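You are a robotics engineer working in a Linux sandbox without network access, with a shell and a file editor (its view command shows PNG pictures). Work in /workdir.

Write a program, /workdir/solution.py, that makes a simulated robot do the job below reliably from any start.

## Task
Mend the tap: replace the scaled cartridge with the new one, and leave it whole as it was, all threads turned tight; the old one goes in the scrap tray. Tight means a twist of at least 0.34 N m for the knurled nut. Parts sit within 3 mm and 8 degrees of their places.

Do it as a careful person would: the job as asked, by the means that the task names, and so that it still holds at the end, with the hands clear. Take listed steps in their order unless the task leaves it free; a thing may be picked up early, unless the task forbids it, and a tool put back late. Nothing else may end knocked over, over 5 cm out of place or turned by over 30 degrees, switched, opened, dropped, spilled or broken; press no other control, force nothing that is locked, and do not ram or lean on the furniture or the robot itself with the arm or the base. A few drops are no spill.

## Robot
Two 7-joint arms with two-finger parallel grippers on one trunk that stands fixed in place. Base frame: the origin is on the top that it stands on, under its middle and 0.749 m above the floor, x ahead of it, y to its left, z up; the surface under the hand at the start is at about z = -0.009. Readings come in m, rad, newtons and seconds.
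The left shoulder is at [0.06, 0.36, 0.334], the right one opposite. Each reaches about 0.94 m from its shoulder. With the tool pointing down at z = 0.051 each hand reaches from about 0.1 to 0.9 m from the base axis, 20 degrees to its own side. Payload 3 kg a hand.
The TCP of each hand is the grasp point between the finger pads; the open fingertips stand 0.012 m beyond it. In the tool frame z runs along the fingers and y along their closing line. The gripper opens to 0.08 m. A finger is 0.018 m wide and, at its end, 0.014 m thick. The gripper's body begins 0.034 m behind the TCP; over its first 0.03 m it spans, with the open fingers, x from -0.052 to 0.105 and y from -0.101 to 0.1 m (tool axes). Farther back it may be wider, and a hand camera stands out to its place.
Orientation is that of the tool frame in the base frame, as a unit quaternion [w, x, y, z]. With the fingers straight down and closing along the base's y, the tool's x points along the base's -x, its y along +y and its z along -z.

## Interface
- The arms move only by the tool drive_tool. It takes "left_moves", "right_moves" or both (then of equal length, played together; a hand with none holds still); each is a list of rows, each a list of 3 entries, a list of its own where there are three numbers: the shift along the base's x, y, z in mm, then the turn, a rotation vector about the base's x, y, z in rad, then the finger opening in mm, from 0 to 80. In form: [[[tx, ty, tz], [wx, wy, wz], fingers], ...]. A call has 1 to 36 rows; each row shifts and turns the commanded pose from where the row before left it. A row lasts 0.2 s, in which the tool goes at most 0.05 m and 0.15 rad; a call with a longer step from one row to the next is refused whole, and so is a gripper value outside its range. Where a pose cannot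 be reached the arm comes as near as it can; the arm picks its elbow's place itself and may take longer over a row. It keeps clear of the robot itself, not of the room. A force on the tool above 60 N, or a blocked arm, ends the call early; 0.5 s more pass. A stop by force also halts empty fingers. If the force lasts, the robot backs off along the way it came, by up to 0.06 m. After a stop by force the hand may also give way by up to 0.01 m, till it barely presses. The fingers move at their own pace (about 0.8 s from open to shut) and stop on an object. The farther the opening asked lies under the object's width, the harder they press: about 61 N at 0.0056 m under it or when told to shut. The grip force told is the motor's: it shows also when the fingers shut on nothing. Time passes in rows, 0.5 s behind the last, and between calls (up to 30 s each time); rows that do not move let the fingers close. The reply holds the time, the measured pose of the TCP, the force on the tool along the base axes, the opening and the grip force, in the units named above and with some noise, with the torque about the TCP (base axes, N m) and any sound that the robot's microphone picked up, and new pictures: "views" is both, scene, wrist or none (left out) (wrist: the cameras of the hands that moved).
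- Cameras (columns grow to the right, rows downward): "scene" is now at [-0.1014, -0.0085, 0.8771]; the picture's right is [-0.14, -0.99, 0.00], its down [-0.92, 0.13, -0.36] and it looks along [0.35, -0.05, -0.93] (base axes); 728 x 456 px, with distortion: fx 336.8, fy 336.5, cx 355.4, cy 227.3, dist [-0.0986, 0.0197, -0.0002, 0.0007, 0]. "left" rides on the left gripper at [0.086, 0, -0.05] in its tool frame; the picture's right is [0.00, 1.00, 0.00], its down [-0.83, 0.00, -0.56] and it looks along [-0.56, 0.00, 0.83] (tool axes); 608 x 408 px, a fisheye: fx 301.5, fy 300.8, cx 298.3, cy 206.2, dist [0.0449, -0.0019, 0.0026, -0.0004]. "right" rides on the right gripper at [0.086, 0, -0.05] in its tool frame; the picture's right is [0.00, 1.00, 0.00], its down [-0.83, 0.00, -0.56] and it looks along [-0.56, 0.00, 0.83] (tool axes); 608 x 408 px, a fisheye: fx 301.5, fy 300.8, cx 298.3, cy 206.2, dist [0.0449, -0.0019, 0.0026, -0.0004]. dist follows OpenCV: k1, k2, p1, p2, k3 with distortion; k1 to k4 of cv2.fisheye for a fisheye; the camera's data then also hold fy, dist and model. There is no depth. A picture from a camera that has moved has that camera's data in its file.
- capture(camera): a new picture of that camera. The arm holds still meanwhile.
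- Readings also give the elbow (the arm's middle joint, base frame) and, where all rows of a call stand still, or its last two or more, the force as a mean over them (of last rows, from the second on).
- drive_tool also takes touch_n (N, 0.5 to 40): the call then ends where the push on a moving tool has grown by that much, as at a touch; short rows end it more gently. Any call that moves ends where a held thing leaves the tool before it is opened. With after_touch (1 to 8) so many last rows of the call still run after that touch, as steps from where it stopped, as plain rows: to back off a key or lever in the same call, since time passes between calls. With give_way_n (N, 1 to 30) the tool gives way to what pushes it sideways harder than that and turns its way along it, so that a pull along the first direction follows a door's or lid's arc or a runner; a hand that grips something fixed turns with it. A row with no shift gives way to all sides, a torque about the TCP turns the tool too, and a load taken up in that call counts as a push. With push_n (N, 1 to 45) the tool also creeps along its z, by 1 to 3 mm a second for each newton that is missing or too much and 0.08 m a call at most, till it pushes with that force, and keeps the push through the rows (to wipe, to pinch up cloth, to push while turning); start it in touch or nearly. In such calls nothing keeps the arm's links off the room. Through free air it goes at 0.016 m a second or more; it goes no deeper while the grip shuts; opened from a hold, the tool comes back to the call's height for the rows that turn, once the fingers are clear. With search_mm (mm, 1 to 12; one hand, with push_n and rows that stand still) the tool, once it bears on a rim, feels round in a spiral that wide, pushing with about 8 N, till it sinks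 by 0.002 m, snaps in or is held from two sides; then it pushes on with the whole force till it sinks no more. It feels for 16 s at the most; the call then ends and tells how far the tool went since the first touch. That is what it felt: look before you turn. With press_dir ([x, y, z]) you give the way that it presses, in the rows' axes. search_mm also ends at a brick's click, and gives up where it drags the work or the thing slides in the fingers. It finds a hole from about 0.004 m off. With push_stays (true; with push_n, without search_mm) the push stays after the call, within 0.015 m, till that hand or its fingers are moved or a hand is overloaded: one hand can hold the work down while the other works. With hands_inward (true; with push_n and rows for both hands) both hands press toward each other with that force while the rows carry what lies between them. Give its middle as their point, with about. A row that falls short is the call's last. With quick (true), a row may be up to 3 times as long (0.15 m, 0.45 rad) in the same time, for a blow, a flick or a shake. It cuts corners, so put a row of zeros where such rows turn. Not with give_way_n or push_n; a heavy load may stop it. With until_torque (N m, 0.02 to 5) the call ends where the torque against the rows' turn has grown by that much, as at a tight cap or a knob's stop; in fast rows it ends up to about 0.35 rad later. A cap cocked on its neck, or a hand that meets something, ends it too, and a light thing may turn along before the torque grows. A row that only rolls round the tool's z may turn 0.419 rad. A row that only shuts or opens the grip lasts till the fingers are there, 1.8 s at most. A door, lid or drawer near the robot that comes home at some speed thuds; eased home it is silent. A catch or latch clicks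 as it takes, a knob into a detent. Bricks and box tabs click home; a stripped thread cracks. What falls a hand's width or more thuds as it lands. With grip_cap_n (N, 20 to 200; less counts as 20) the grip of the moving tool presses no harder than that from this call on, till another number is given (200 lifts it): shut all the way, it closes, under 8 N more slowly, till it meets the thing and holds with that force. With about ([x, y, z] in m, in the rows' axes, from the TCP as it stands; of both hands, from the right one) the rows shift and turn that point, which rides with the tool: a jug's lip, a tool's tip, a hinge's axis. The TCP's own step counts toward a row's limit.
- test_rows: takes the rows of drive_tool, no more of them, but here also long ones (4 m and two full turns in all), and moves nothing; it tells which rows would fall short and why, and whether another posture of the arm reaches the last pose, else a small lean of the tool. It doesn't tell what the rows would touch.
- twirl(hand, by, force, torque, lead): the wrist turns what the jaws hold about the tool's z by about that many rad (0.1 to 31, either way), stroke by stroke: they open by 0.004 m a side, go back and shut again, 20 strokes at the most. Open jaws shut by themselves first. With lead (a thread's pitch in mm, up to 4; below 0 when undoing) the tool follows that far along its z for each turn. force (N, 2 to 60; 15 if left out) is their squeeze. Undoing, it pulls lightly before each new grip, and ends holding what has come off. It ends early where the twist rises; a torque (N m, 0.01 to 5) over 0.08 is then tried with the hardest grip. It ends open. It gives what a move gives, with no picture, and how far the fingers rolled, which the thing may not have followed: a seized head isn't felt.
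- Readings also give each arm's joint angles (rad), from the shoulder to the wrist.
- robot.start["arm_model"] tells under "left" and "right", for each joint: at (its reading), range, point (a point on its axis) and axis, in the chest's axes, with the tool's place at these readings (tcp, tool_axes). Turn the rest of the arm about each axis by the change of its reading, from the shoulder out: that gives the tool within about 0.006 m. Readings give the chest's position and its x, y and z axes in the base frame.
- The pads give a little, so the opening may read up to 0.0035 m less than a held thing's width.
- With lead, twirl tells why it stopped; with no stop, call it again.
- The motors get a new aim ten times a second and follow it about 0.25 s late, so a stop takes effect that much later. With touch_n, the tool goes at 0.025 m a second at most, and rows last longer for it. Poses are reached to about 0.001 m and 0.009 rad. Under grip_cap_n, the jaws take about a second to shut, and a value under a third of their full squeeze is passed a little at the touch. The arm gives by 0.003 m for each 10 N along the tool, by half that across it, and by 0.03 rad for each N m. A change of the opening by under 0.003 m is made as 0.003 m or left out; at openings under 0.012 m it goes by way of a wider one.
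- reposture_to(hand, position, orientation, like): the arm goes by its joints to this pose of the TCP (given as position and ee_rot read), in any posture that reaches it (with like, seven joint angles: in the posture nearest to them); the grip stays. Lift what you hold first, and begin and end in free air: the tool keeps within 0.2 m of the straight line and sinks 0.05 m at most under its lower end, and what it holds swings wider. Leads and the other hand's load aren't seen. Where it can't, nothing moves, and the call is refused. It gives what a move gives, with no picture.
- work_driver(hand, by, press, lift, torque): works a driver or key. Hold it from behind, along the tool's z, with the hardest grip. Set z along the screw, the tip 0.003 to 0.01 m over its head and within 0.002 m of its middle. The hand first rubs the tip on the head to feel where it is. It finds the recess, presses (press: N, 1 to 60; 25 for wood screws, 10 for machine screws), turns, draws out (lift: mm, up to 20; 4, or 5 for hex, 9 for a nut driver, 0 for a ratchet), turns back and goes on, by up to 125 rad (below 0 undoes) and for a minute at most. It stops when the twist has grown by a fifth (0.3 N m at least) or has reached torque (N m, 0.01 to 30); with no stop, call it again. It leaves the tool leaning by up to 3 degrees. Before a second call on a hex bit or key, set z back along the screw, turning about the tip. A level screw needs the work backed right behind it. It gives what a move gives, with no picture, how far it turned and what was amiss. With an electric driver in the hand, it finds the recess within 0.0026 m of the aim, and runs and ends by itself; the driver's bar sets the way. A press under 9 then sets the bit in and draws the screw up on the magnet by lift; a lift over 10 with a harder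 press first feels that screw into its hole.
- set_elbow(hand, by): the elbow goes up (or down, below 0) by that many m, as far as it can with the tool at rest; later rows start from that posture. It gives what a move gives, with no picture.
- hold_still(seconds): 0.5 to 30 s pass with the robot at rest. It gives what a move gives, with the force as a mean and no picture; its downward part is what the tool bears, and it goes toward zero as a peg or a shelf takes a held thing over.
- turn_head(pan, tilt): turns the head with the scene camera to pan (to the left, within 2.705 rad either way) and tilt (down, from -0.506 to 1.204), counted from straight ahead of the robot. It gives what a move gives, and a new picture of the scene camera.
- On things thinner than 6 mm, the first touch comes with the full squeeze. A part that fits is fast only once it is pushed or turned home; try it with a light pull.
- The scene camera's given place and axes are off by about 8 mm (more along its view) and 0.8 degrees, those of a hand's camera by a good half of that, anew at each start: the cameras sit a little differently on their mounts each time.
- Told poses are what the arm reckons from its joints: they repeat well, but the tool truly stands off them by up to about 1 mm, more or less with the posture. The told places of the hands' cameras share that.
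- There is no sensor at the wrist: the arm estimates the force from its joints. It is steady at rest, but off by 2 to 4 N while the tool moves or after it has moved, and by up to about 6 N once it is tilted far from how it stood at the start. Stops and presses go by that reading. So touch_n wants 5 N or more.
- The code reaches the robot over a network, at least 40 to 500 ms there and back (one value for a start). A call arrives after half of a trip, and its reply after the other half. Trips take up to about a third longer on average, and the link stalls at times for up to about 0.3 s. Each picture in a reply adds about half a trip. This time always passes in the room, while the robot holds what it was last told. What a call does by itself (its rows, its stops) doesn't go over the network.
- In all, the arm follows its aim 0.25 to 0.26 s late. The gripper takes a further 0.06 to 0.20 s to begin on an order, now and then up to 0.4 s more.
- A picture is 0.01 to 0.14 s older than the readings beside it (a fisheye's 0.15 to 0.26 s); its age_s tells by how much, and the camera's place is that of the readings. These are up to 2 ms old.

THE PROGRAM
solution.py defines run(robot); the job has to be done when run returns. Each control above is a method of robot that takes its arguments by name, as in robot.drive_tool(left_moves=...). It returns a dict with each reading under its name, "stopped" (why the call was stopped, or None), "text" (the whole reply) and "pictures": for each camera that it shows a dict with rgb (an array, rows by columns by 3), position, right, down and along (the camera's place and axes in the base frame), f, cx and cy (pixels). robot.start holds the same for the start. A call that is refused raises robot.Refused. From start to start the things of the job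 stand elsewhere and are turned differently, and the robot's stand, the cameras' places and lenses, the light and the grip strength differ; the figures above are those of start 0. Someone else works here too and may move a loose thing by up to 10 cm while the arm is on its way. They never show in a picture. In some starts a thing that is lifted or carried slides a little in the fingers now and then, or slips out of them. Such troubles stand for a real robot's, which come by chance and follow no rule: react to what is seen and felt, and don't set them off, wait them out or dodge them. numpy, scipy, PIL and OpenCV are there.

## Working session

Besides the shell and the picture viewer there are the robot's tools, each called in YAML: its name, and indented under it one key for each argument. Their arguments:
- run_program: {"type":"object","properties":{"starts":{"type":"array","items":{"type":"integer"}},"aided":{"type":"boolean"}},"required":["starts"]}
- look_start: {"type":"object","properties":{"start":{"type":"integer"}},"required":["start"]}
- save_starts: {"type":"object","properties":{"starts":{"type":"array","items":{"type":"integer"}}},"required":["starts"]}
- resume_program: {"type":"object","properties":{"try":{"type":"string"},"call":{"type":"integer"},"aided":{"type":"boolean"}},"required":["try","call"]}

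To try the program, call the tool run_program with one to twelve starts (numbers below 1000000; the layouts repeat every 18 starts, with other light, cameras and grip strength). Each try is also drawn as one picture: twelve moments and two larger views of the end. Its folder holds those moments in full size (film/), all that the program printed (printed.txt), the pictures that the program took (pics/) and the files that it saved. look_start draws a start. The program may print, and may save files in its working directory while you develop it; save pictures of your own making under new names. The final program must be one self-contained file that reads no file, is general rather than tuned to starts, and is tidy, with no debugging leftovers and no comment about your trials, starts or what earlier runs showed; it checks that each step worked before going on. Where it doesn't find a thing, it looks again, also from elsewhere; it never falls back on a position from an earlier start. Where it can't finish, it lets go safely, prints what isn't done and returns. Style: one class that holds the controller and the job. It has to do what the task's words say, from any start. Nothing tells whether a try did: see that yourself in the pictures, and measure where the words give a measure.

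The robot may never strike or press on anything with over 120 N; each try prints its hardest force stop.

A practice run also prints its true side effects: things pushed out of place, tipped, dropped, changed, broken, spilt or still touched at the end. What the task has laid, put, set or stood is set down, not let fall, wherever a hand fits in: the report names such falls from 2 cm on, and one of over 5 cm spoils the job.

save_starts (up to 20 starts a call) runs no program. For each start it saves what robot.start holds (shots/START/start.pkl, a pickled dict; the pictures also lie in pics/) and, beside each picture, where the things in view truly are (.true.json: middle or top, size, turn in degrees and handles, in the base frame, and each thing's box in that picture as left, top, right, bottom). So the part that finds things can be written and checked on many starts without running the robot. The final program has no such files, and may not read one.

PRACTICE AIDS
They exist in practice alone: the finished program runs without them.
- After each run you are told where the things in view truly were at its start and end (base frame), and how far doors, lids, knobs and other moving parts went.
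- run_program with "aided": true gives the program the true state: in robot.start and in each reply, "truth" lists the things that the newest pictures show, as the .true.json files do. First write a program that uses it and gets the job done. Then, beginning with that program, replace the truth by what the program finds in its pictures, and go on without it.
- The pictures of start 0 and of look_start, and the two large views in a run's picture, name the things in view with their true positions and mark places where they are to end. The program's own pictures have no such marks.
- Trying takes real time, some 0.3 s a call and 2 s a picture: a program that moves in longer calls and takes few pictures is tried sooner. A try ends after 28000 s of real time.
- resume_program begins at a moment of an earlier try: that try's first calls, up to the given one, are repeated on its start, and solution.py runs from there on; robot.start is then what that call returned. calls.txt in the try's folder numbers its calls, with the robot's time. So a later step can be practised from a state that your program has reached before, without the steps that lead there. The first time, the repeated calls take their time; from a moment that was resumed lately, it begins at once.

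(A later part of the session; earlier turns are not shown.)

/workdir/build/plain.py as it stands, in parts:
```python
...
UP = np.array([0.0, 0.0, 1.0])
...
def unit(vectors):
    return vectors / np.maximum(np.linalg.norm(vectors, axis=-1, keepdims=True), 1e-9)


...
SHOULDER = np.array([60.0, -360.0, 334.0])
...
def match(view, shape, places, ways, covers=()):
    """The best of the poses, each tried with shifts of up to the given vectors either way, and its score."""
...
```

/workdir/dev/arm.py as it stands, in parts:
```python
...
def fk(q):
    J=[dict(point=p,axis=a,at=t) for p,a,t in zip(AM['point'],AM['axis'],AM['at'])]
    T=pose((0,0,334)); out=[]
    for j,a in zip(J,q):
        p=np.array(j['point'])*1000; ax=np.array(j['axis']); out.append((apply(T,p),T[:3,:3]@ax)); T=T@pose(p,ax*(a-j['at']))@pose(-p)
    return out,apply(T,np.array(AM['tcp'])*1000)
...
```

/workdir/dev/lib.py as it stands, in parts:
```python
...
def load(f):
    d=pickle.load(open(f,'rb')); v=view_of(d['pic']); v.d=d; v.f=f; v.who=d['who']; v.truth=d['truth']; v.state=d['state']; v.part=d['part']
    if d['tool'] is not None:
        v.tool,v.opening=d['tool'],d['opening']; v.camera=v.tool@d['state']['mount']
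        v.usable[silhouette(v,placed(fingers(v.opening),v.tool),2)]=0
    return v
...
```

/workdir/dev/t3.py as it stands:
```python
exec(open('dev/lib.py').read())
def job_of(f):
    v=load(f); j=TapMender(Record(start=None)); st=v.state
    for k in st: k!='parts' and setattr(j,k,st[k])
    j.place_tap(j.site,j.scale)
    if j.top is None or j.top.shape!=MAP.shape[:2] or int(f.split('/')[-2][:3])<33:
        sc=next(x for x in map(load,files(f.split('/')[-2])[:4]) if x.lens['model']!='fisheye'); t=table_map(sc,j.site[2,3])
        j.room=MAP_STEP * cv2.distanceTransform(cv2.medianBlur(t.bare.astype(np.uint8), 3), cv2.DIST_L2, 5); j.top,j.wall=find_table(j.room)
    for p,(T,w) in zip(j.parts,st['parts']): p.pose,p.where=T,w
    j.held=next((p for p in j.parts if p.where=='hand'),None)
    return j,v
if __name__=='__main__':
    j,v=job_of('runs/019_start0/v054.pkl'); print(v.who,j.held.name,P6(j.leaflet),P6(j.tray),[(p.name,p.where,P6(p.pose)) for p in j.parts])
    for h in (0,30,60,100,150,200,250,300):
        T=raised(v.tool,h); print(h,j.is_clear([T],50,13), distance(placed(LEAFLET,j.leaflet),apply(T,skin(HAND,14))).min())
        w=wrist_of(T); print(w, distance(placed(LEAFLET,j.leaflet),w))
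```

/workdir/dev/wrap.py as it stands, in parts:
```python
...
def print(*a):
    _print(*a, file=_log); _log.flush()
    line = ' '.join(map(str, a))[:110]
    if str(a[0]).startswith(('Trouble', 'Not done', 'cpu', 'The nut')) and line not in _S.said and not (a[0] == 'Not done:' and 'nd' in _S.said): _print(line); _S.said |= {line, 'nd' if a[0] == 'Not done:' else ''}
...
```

View /workdir/runs/037_start5/film.png

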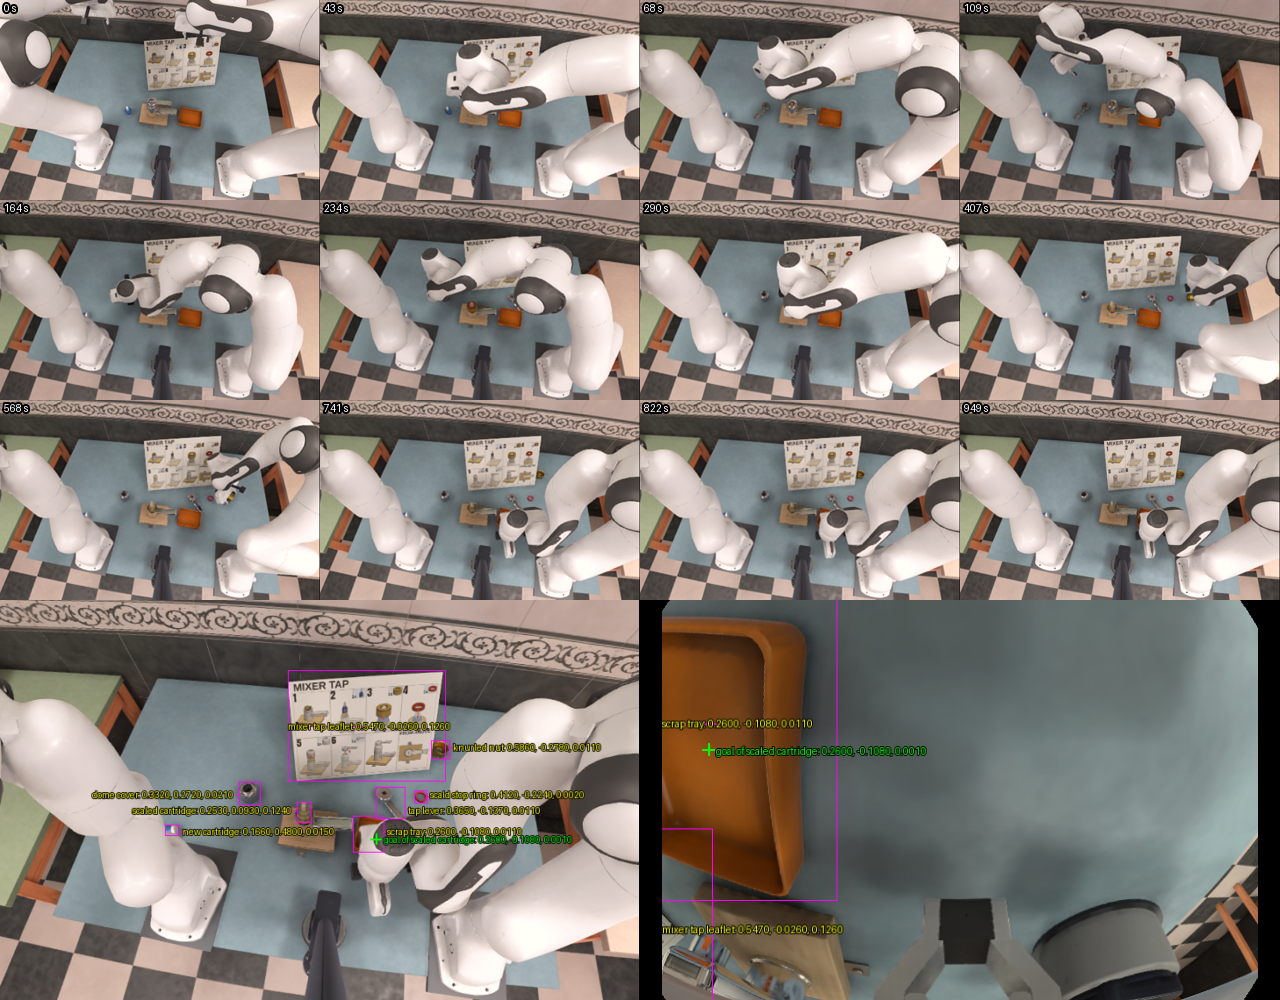

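```bash
cd /workdir && grep -v "   fit\|   match" runs/037_start5/log.txt | awk '$1+0>690 || f {f=1; print}' | cut -c1-330 | awk '/   test/{n++; if(n>3) next} !/   test/{n=0} {print}' | head -24;  tail -8 runs/037_start5/log.txt | cut -c1-330; grep -E "^ (133.9|154.1|154.9|157.6)" runs/037_start5/log.txt | cut -c1-220
```

```text
 692.1 pull_free>travel [215.9, -101.4, 386.3] h103.6 l0.1 F[1.6, 0.1, 0.5] Tz0.00 w0.0 ([0.363, -0.967, 0.504, 2.628, 0.412, 1.429, -1.203], ['hardest press of base, trunk or arm so far: 68 N'])
 694.5 pull_free>travel [216.4, -100.9, 103.1] h103.6 l0.0 F[1.3, 0.2, 0.8] Tz-0.06 w0.0 ([0.199, -0.232, 1.026, 2.993, 0.642, 0.333, -1.211], ['hardest press of base, trunk or arm so far: 68 N'])
 700.0 pull_free>lower>move [216.0, -101.5, 55.2] h103.6 l0.2 F[1.5, 0.4, 0.4] Tz-0.05 w0.0 ['hardest press of base, trunk or arm so far: 68 N']
 704.0 pull_free>move [136.1, -91.1, 14.5] h103.6 l0.3 F[1.4, 0.0, 0.2] Tz-0.06 w0.0 ['hardest press of base, trunk or arm so far: 68 N']
 705.8 pull_free>rise>move [136.8, -91.7, 54.3] h103.6 l0.0 F[0.8, -1.6, -0.3] Tz-0.28 w0.0 ['hardest press of base, trunk or arm so far: 68 N']
Trouble: the hand could not get at the knurled nut
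   test approach>go_above>travel>can_follow ["right hand would fall short: row 2, 3, 4 (row 2: the arm would meet the robot's body; short by 0.026 m and 0.0 rad; another posture of the arm reaches"]
   test approach>go_above>travel>can_follow ['right hand would fall short: row 2, 3, 4, 5, 6 (row 2: joint 4 at its end (1 is at the shoulder); short by 0.029 m and 0.0 rad; another posture of the']
   test approach>go_above>travel>can_follow ['right hand would fall short: row 2, 3, 4, 5, 6, 7 (row 2: joint 4 at its end (1 is at the shoulder); short by 0.034 m and 0.0 rad; another posture of ']
Trouble: the knurled nut is not to be seen
 939.2 withdraw>rise>move [136.8, -91.5, 54.5] h103.6 l0.2 F[1.1, -1.2, -0.7] Tz-0.28 w0.0 ['right hand out of reach, approached as far as the arm can: row 1 (row 1: joint 4 at its end (1 is at the shoulder); short by 0.012 m and 0.0 rad)', 'hardest press of base, trunk or arm so far: 68 N']
Trouble: the hand was stopped on its way up
 940.1 withdraw>rise>move [136.8, -91.5, 54.5] h103.6 l0.2 F[0.9, -1.1, -0.3] Tz-0.27 w0.0 ['right hand out of reach, approached as far as the arm can: row 1 (row 1: joint 4 at its end (1 is at the shoulder); short by 0.011 m and 0.0 rad)', 'hardest press of base, trunk or arm so far: 68 N']
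Trouble: the hand was stopped on its way up
 941.0 withdraw>rise>move [136.8, -91.5, 54.5] h103.6 l0.2 F[0.9, -1.2, -0.3] Tz-0.28 w0.0 ['right hand out of reach, approached as far as the arm can: row 1 (row 1: joint 4 at its end (1 is at the shoulder); short by 0.011 m and 0.0 rad)', 'hardest press of base, trunk or arm so far: 68 N']
Trouble: the hand was stopped on its way up
 941.8 withdraw>rise>move [136.8, -91.5, 54.5] h103.6 l0.2 F[1.1, -0.9, -0.3] Tz-0.28 w0.0 ['right hand out of reach, approached as far as the arm can: row 1 (row 1: joint 4 at its end (1 is at the shoulder); short by 0.011 m and 0.0 rad)', 'hardest press of base, trunk or arm so far: 68 N']
Trouble: the hand was stopped on its way up
 942.6 withdraw>rise>move [136.8, -91.5, 54.5] h103.6 l0.2 F[0.9, -1.0, -0.5] Tz-0.27 w0.0 ['right hand out of reach, approached as far as the arm can: row 1 (row 1: joint 4 at its end (1 is at the shoulder); short by 0.011 m and 0.0 rad)', 'hardest press of base, trunk or arm so far: 68 N']
Trouble: the hand was stopped on its way up
 943.5 withdraw>rise>move [136.8, -91.5, 54.5] h103.6 l0.2 F[0.9, -1.1, -0.5] Tz-0.28 w0.0 ['right hand out of reach, approached as far as the arm can: row 1 (row 1: joint 4 at its end (1 is at the shoulder); short by 0.011 m and 0.0 rad)', 'hardest press of base, trunk or arm so far: 68 N']
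Trouble: the hand was stopped on its way up
 944.3 withdraw>rise>move [136.8, -91.5, 54.5] h103.6 l0.2 F[1.1, -1.0, -0.5] Tz-0.28 w0.0 ['right hand out of reach, approached as far as the arm can: row 1 (row 1: joint 4 at its end (1 is at the shoulder); short by 0.011 m and 0.0 rad)', 'hardest press of base, trunk or arm so far: 68 N']
Trouble: the hand was stopped on its way up
Not done: put the old cartridge in the scrap tray
Not done: put the new cartridge in
Not done: screw the knurled nut tight
Not done: put the stop ring on
Not done: press the dome cover on
Not done: put the lever on
Not done: take the hand clear
cpu 201 s, pictures 82
 133.9 approach>go_above>travel [351.7, 259.6, 77.4] h-34.2 l0.3 F[0.7, -0.2, -1.4] Tz-0.25 w68.3 ([1.299, 0.757, -0.19, 1.648, 0.19, 0.75, 1.618], [])
 154.1 set_down>carry_over>travel [331.2, 223.4, 103.4] h-160.1 l0.3 F[0.6, -0.2, -2.0] Tz-0.09 w44.4 ([0.663, 0.665, 0.51, 1.836, -0.456, 0.752, -2.07], [])
 154.9 set_down>carry_over>travel [331.2, 223.5, 73.1] h-160.1 l0.3 F[0.5, 0.2, -3.5] Tz-0.02 w44.4 ([0.684, 0.724, 0.482, 1.822, -0.489, 0.71, -2.049], [])
 157.6 set_down>travel [328.5, 222.8, 65.1] h-159.6 l22.0 F[0.8, 1.2, -4.0] Tz-0.06 w44.4 ([1.004, 0.637, 0.134, 1.955, -0.934, 0.424, -1.56], [])
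```

```bash
cd /workdir && cat dev/arm.py dev/park.py dev/t11.py; python3 - <<'E'
import pickle
s=pickle.load(open('/workdir/shots/0/start.pkl','rb'))
print(s.keys()); print(s['arm_model']['right'])
E
```

```text
exec(open('dev/lib.py').read())
import re
DH=[(0,0,0),(0,0,-90),(0,316,90),(82.5,0,90),(-82.5,384,-90),(0,0,90),(88,0,90)]
S=pickle.load(open('shots/0/start.pkl','rb')); AM=S['arm_model']['right']
def fk(q):
    J=[dict(point=p,axis=a,at=t) for p,a,t in zip(AM['point'],AM['axis'],AM['at'])]
    T=pose((0,0,334)); out=[]
    for j,a in zip(J,q):
        p=np.array(j['point'])*1000; ax=np.array(j['axis']); out.append((apply(T,p),T[:3,:3]@ax)); T=T@pose(p,ax*(a-j['at']))@pose(-p)
    return out,apply(T,np.array(AM['tcp'])*1000)
if __name__=='__main__':
  for run in sorted(glob.glob('runs/'+sys.argv[1])):
    st=last_state(run[5:]); tr=pickle.load(open(files(run[5:])[1],'rb'))['truth'].get('mixer tap leaflet'); worst=[]
    if tr:
        W,D,H=np.array(tr['size'])*1000; L=pose(np.array(tr['centre'])*1000,(0,0,np.radians(tr['yaw']+90)))@pose((-D/2,0,-H/2))
        leaf=placed([block((0,3),(-W/2,W/2),(0,H/np.cos(.56)),frame=pose(turn=(0,.56,0)))],L)
    for l in open(run+'/log.txt'):
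        m=re.match(r'\s*([\d.]+) (\S+) (\[.*?\]) h(\S+) l(\S+) .*\((\[.*?\]),',l)
        if not m or float(m[5])>2: continue
        q=eval(m[6]); o,t=fk(q); T=tool_pose(eval(m[3]),np.radians(float(m[4]))); w,ax=o[5]; F=forearm_of(T); ax=ax*np.sign(ax@(F[1]-F[0])); up=unit(o[3][0]-w)
        P=np.array([w,w+75*ax,w+100*up,w+100*up+75*ax])
        worst.append((np.linalg.norm(w-F[0]),np.linalg.norm(P[1]-F[1]),distance(leaf,P).min()-55 if tr else 0,distance(placed(LEAFLET,st['leaflet']),F).min()-70,(o[3][0]-SHOULDER)@unit(F[1]-F[0]),float(m[1])))
    worst=np.array(worst); print(run,'wrist err, bulge err',worst[:,:2].max(0),'min true gap',worst[worst[:,2].argmin(),2:],'elbow left',worst[:,4].min(),worst[:,4].max())
__name__='x'
exec(open('dev/t3.py').read())
RUNS={}
for r in sorted(glob.glob('runs/025_start0')+glob.glob('runs/033*')+glob.glob('runs/035*')): RUNS[int(r.split('start')[1])%18]=r[5:]
def first_job(run):
    f=next(f for f in files(run) if 'approach' in who(f)); return job_of(f)[0]
def plan(j):
    im=np.zeros(MAP.shape[:2]+(3,),np.uint8); im[j.top>0]=(60,60,90); im[j.room>3]=(90,90,130)
    for h,c in ((200,(120,120,60)),(10,(230,230,230))): im[distance(j.obstacles(),MAP+(j.site[2,3]+h)*UP)<0]=c
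    return im
if sys.argv[1:]==['go']:
  ims=[]
  for k in sorted(RUNS):
    j=first_job(RUNS[k]); out=[]
    for p in j.parts[:4]:
        grip=tool_pose(apply(p.pose,p.holds[0][0]*UP),heading_of(p.pose)+np.pi); j.held,j.in_hand,p.where=p,inverse(grip)@p.pose,'hand'; j.grip=Record(in_hand=j.in_hand,width=p.width)
        t=time.time(); pl=next(j.places(p,'table',j.grip),None)
        if pl is None: out.append(None); continue
        tool=pl@inverse(j.in_hand); j.held=None
        out.append((pl[:2,3].round().astype(int).tolist(),round(distance(j.obstacles(),pl[:3,3]+5*UP)[()]),round(distance(placed(LEAFLET,j.leaflet),forearm_of(tool)).min()),round(time.time()-t,1))); p.pose,p.where=pl,'table'
    print(k,out,len(list(j.free_spots())))
    im=cv2.resize(plan(j)[:235][::-1,::-1],None,fx=1.15,fy=1.15); cv2.putText(im,str(k),(2,14),0,0.5,(255,255,0)); ims.append(im)
  sheet(ims,'/tmp/park.png',4)
__name__='x'
exec(open('dev/t3.py').read())
def why(j,p,tool,opening):
    th={'board':placed(scaled(BOARD,j.scale),j.site),'body':placed(scaled(BODY[:2],j.scale),j.site),'spout':placed(scaled(BODY[2:],j.scale),j.site),'tray':placed(TRAY,j.tray),'leaf':placed(LEAFLET,j.leaflet),'col':ROBOT[:3],'bases':ROBOT[3:]}
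    th.update({q.name:placed(q.shape,q.pose) for q in j.parts if q is not p})
    out=[]
    for n,P in (('fing',skin(fingers(opening))),('hand',skin(HAND[:1],14)),('cam',skin(HAND[1:3],14)),('wrist',skin(HAND[3:],14))):
        for k,s in th.items():
            d=min(distance(s,apply(raised(tool,h),P)).min() for h in (0,30,62))
            if d<1: out.append(f'{n}-{k} {d:.0f}')
    for k,s in th.items():
        if k not in('col','bases') and distance(s,forearm_of(tool)).min()<70: out.append('fore-'+k+' %.0f'%(distance(s,forearm_of(tool)).min()-70))
    return out
ims=[]
def case(run,n,name):
    j,v=job_of(f'runs/{run}/v{n:03d}.pkl'); p=j.parts[ORDER.index(name)]; j.attempt=1; j.measured=lambda: v.tool; t=v.truth[NAMES.get(name,name)]; c=np.array(t['centre'])*1000
    m,T=j.fit_on_ground(p,v,c,20); p.where=j.ground_at(c)[0]; p.pose=T; print(run,m,off_colour(v,p,T),match(v,p.shape,[T],[UP],j.obstacles([p]))[0])
    ims.append(draw(v,[(apply(T,visible_edges(v,p.shape,T,j.obstacles([p]))[0]),(0,255,0))],0.85))
    for h,w in (p.holds[1:] if 'cart' in name else p.holds[:1]):
        R=[(round(w),round(np.degrees(roll_of(tool))),round(180-np.degrees(lean_of(tool))),why(j,p,tool,w+11)) for tool in j.tools_at(p,h)]
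        for r in sorted(R,key=lambda r:-min([int(x.split()[-1]) for x in r[3]],default=0))[:2]: print('   ',r)
O,N='old cartridge','new cartridge'
if 1:
  for a in [('036_start0',31,O),('036_start1',37,O),('036_start6',60,'stop ring'),('036_start8',31,O),('036_start11',43,N),('035_start23',38,N)]: case(*a)
  sheet(ims,'/tmp/a.png',3)
dict_keys(['stopped', 'text', 'clock', 'left_position', 'left_ee_rot', 'left_force', 'left_wrist_torque', 'left_gripper_width', 'left_gripper_force', 'left_joint angles', 'left_elbow', 'right_position', 'right_ee_rot', 'right_force', 'right_wrist_torque', 'right_gripper_width', 'right_gripper_force', 'right_joint angles', 'right_elbow', 'chest position', 'chest axes', 'head pan, tilt', 'pictures', 'arm_model'])
{'at': [0.34592, -0.05882, 0.08849, 2.10103, 0.00576, 1.09903, 0.43127], 'range': [[-2.86234, 2.86234], [-1.72788, 1.72788], [-2.86234, 2.86234], [0.10472, 3.03687], [-2.86234, 2.86234], [-0.57596, 3.12414], [-3.64774, 2.07694]], 'point': [[0.06, -0.36, 0.0], [0.06, -0.36, 0.0], [0.0425, -0.3663, 0.3155], [0.1172, -0.3316, 0.3203], [0.4618, -0.1724, 0.2193], [0.4618, -0.1724, 0.2193], [0.5417, -0.1356, 0.1123]], 'axis': [[0.0, 0.0, 1.0], [-0.3391, 0.9408, 0.0], [-0.0553, -0.0199, 0.9983], [-0.4208, 0.9071, -0.0052], [0.8091, 0.3727, -0.4544], [-0.4185, 0.9082, -0.0001], [0.0002, -0.0001, -1.0]], 'slides': [False, False, False, False, False, False, False], 'tcp': [0.5417, -0.1356, 0.0123], 'tool_axes': [[-1.0, -0.0005, -0.0002], [-0.0005, 1.0, -0.0001], [0.0002, -0.0001, -1.0]]}
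```

```bash
cd /workdir && cat > dev/t13.py <<'E'
__name__='x'
exec(open('dev/arm.py').read())
D=[]
for run in sorted(glob.glob('runs/03[3567]*')):
    for l in open(run+'/log.txt'):
        m=re.match(r'\s*([\d.]+) (\S+) (\[.*?\]) h(\S+) l(\S+) .*\((\[.*?\]),',l)
        if not m: continue
        q=eval(m[6]); o,t=fk(q); z=o[6][1]; w,ax=o[5]; f=-o[4][1]
        if t[2]<140: D.append((t,z,w,ax,f,q,o[3][0]))
print(len(D))
def old(t,z):
    fl=t-207*z; inw=(SHOULDER-fl)*[1,1,0]; w=fl+88*unit(inw-z*(inw@z)); inw=unit((SHOULDER-w)*[1,1,0]); return w,np.cross(inw,UP),unit(inw+.4*UP)
def mk(s):
  def new(t,z):
    fl=t-207*z; f=unit(unit((SHOULDER-fl)*[1,1,0])+s*UP); side=unit(np.cross(z,f)); return fl+88*np.cross(side,z),side,f
  return new
def mk2(h):
  def new(t,z):
    fl=t-207*z; f=unit(SHOULDER+h*UP-fl); side=unit(np.cross(z,f)); return fl+88*np.cross(side,z),side,f
  return new
lean=np.array([np.degrees(np.arccos(-d[1][2])) for d in D])
for n,F in [('old',old),('s.7',mk(.7)),('s1',mk(1)),('s1.4',mk(1.4)),('h400',mk2(400)),('h600',mk2(600)),('h800',mk2(800))]:
    E=np.array([(np.linalg.norm(F(t,z)[0]-w),np.linalg.norm(F(t,z)[0]+75*F(t,z)[1]-w-75*ax),np.degrees(np.arccos(F(t,z)[2]@f))) for t,z,w,ax,f,q,e in D])
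    print(n,*[(int(k.sum()),np.percentile(E[k],[50,95],axis=0).round().tolist()) for k in (lean<3,(lean>3)&(lean<25),lean>25)])
for t,z,w,ax,f,q,e in D[::70]: print(round(np.hypot(*(t-SHOULDER)[:2])),round(t[2]),round(np.degrees(np.arcsin(f[2]))),q)
E
python3 dev/t13.py
```

```text
988
old (684, [[13.0, 17.0, 45.0], [41.0, 54.0, 57.0]]) (199, [[33.0, 43.0, 41.0], [71.0, 93.0, 51.0]]) (99, [[59.0, 76.0, 44.0], [121.0, 156.0, 53.0]])
s.7 (684, [[13.0, 16.0, 32.0], [42.0, 55.0, 44.0]]) (199, [[22.0, 29.0, 30.0], [62.0, 81.0, 38.0]]) (99, [[32.0, 42.0, 32.0], [95.0, 125.0, 42.0]])
s1 (684, [[12.0, 16.0, 23.0], [42.0, 55.0, 34.0]]) (199, [[21.0, 28.0, 20.0], [63.0, 82.0, 32.0]]) (99, [[24.0, 32.0, 23.0], [80.0, 106.0, 38.0]])
s1.4 (684, [[12.0, 16.0, 14.0], [42.0, 55.0, 25.0]]) (199, [[21.0, 27.0, 14.0], [62.0, 82.0, 30.0]]) (99, [[18.0, 24.0, 15.0], [82.0, 107.0, 37.0]])
h400 (684, [[12.0, 16.0, 23.0], [42.0, 55.0, 28.0]]) (199, [[21.0, 27.0, 19.0], [63.0, 83.0, 30.0]]) (99, [[22.0, 29.0, 19.0], [80.0, 105.0, 37.0]])
h600 (684, [[12.0, 16.0, 14.0], [42.0, 55.0, 19.0]]) (199, [[17.0, 22.0, 11.0], [60.0, 79.0, 32.0]]) (99, [[13.0, 17.0, 11.0], [99.0, 131.0, 38.0]])
h800 (684, [[12.0, 16.0, 9.0], [42.0, 55.0, 14.0]]) (199, [[12.0, 16.0, 11.0], [64.0, 84.0, 34.0]]) (99, [[9.0, 12.0, 7.0], [85.0, 112.0, 38.0]])
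681 72 47 [0.892, 0.768, 0.223, 1.644, -0.267, 0.773, -0.15]
512 117 50 [0.709, 0.468, 0.609, 2.089, -0.473, 1.049, -0.122]
552 67 59 [0.358, 0.536, 0.487, 2.178, -0.48, 0.538, 0.339]
676 124 43 [0.869, 0.665, 0.297, 1.693, -0.246, 0.822, -0.518]
540 75 54 [-0.412, 0.613, 0.78, 2.201, -0.77, 0.618, -0.501]
364 117 65 [-0.155, 0.003, -0.103, 2.704, -0.49, 0.675, -0.614]
218 128 47 [0.105, -0.703, 1.178, 3.033, 0.67, 0.948, -0.878]
688 119 43 [1.096, 0.681, 0.077, 1.641, -0.068, 0.824, 0.78]
295 121 67 [0.635, -0.304, 0.681, 3.033, 0.524, 0.393, -0.944]
249 117 51 [-0.543, -0.621, 1.166, 3.018, 1.018, 0.878, -3.147]
428 63 75 [0.571, 0.255, 0.079, 2.623, -0.086, 0.26, -1.018]
409 87 72 [-0.019, 0.147, -0.22, 2.691, 0.105, 0.309, -0.585]
714 71 43 [1.239, 0.843, -0.045, 1.487, 0.049, 0.813, 0.988]
574 88 53 [0.977, 0.531, 0.096, 1.97, 0.003, 0.834, 0.255]
414 73 71 [0.883, 0.211, -0.15, 2.611, -1.861, 0.346, -0.593]/workdir/dev/t13.py:21: RuntimeWarning: invalid value encountered in arccos
  lean=np.array([np.degrees(np.arccos(-d[1][2])) for d in D])
```

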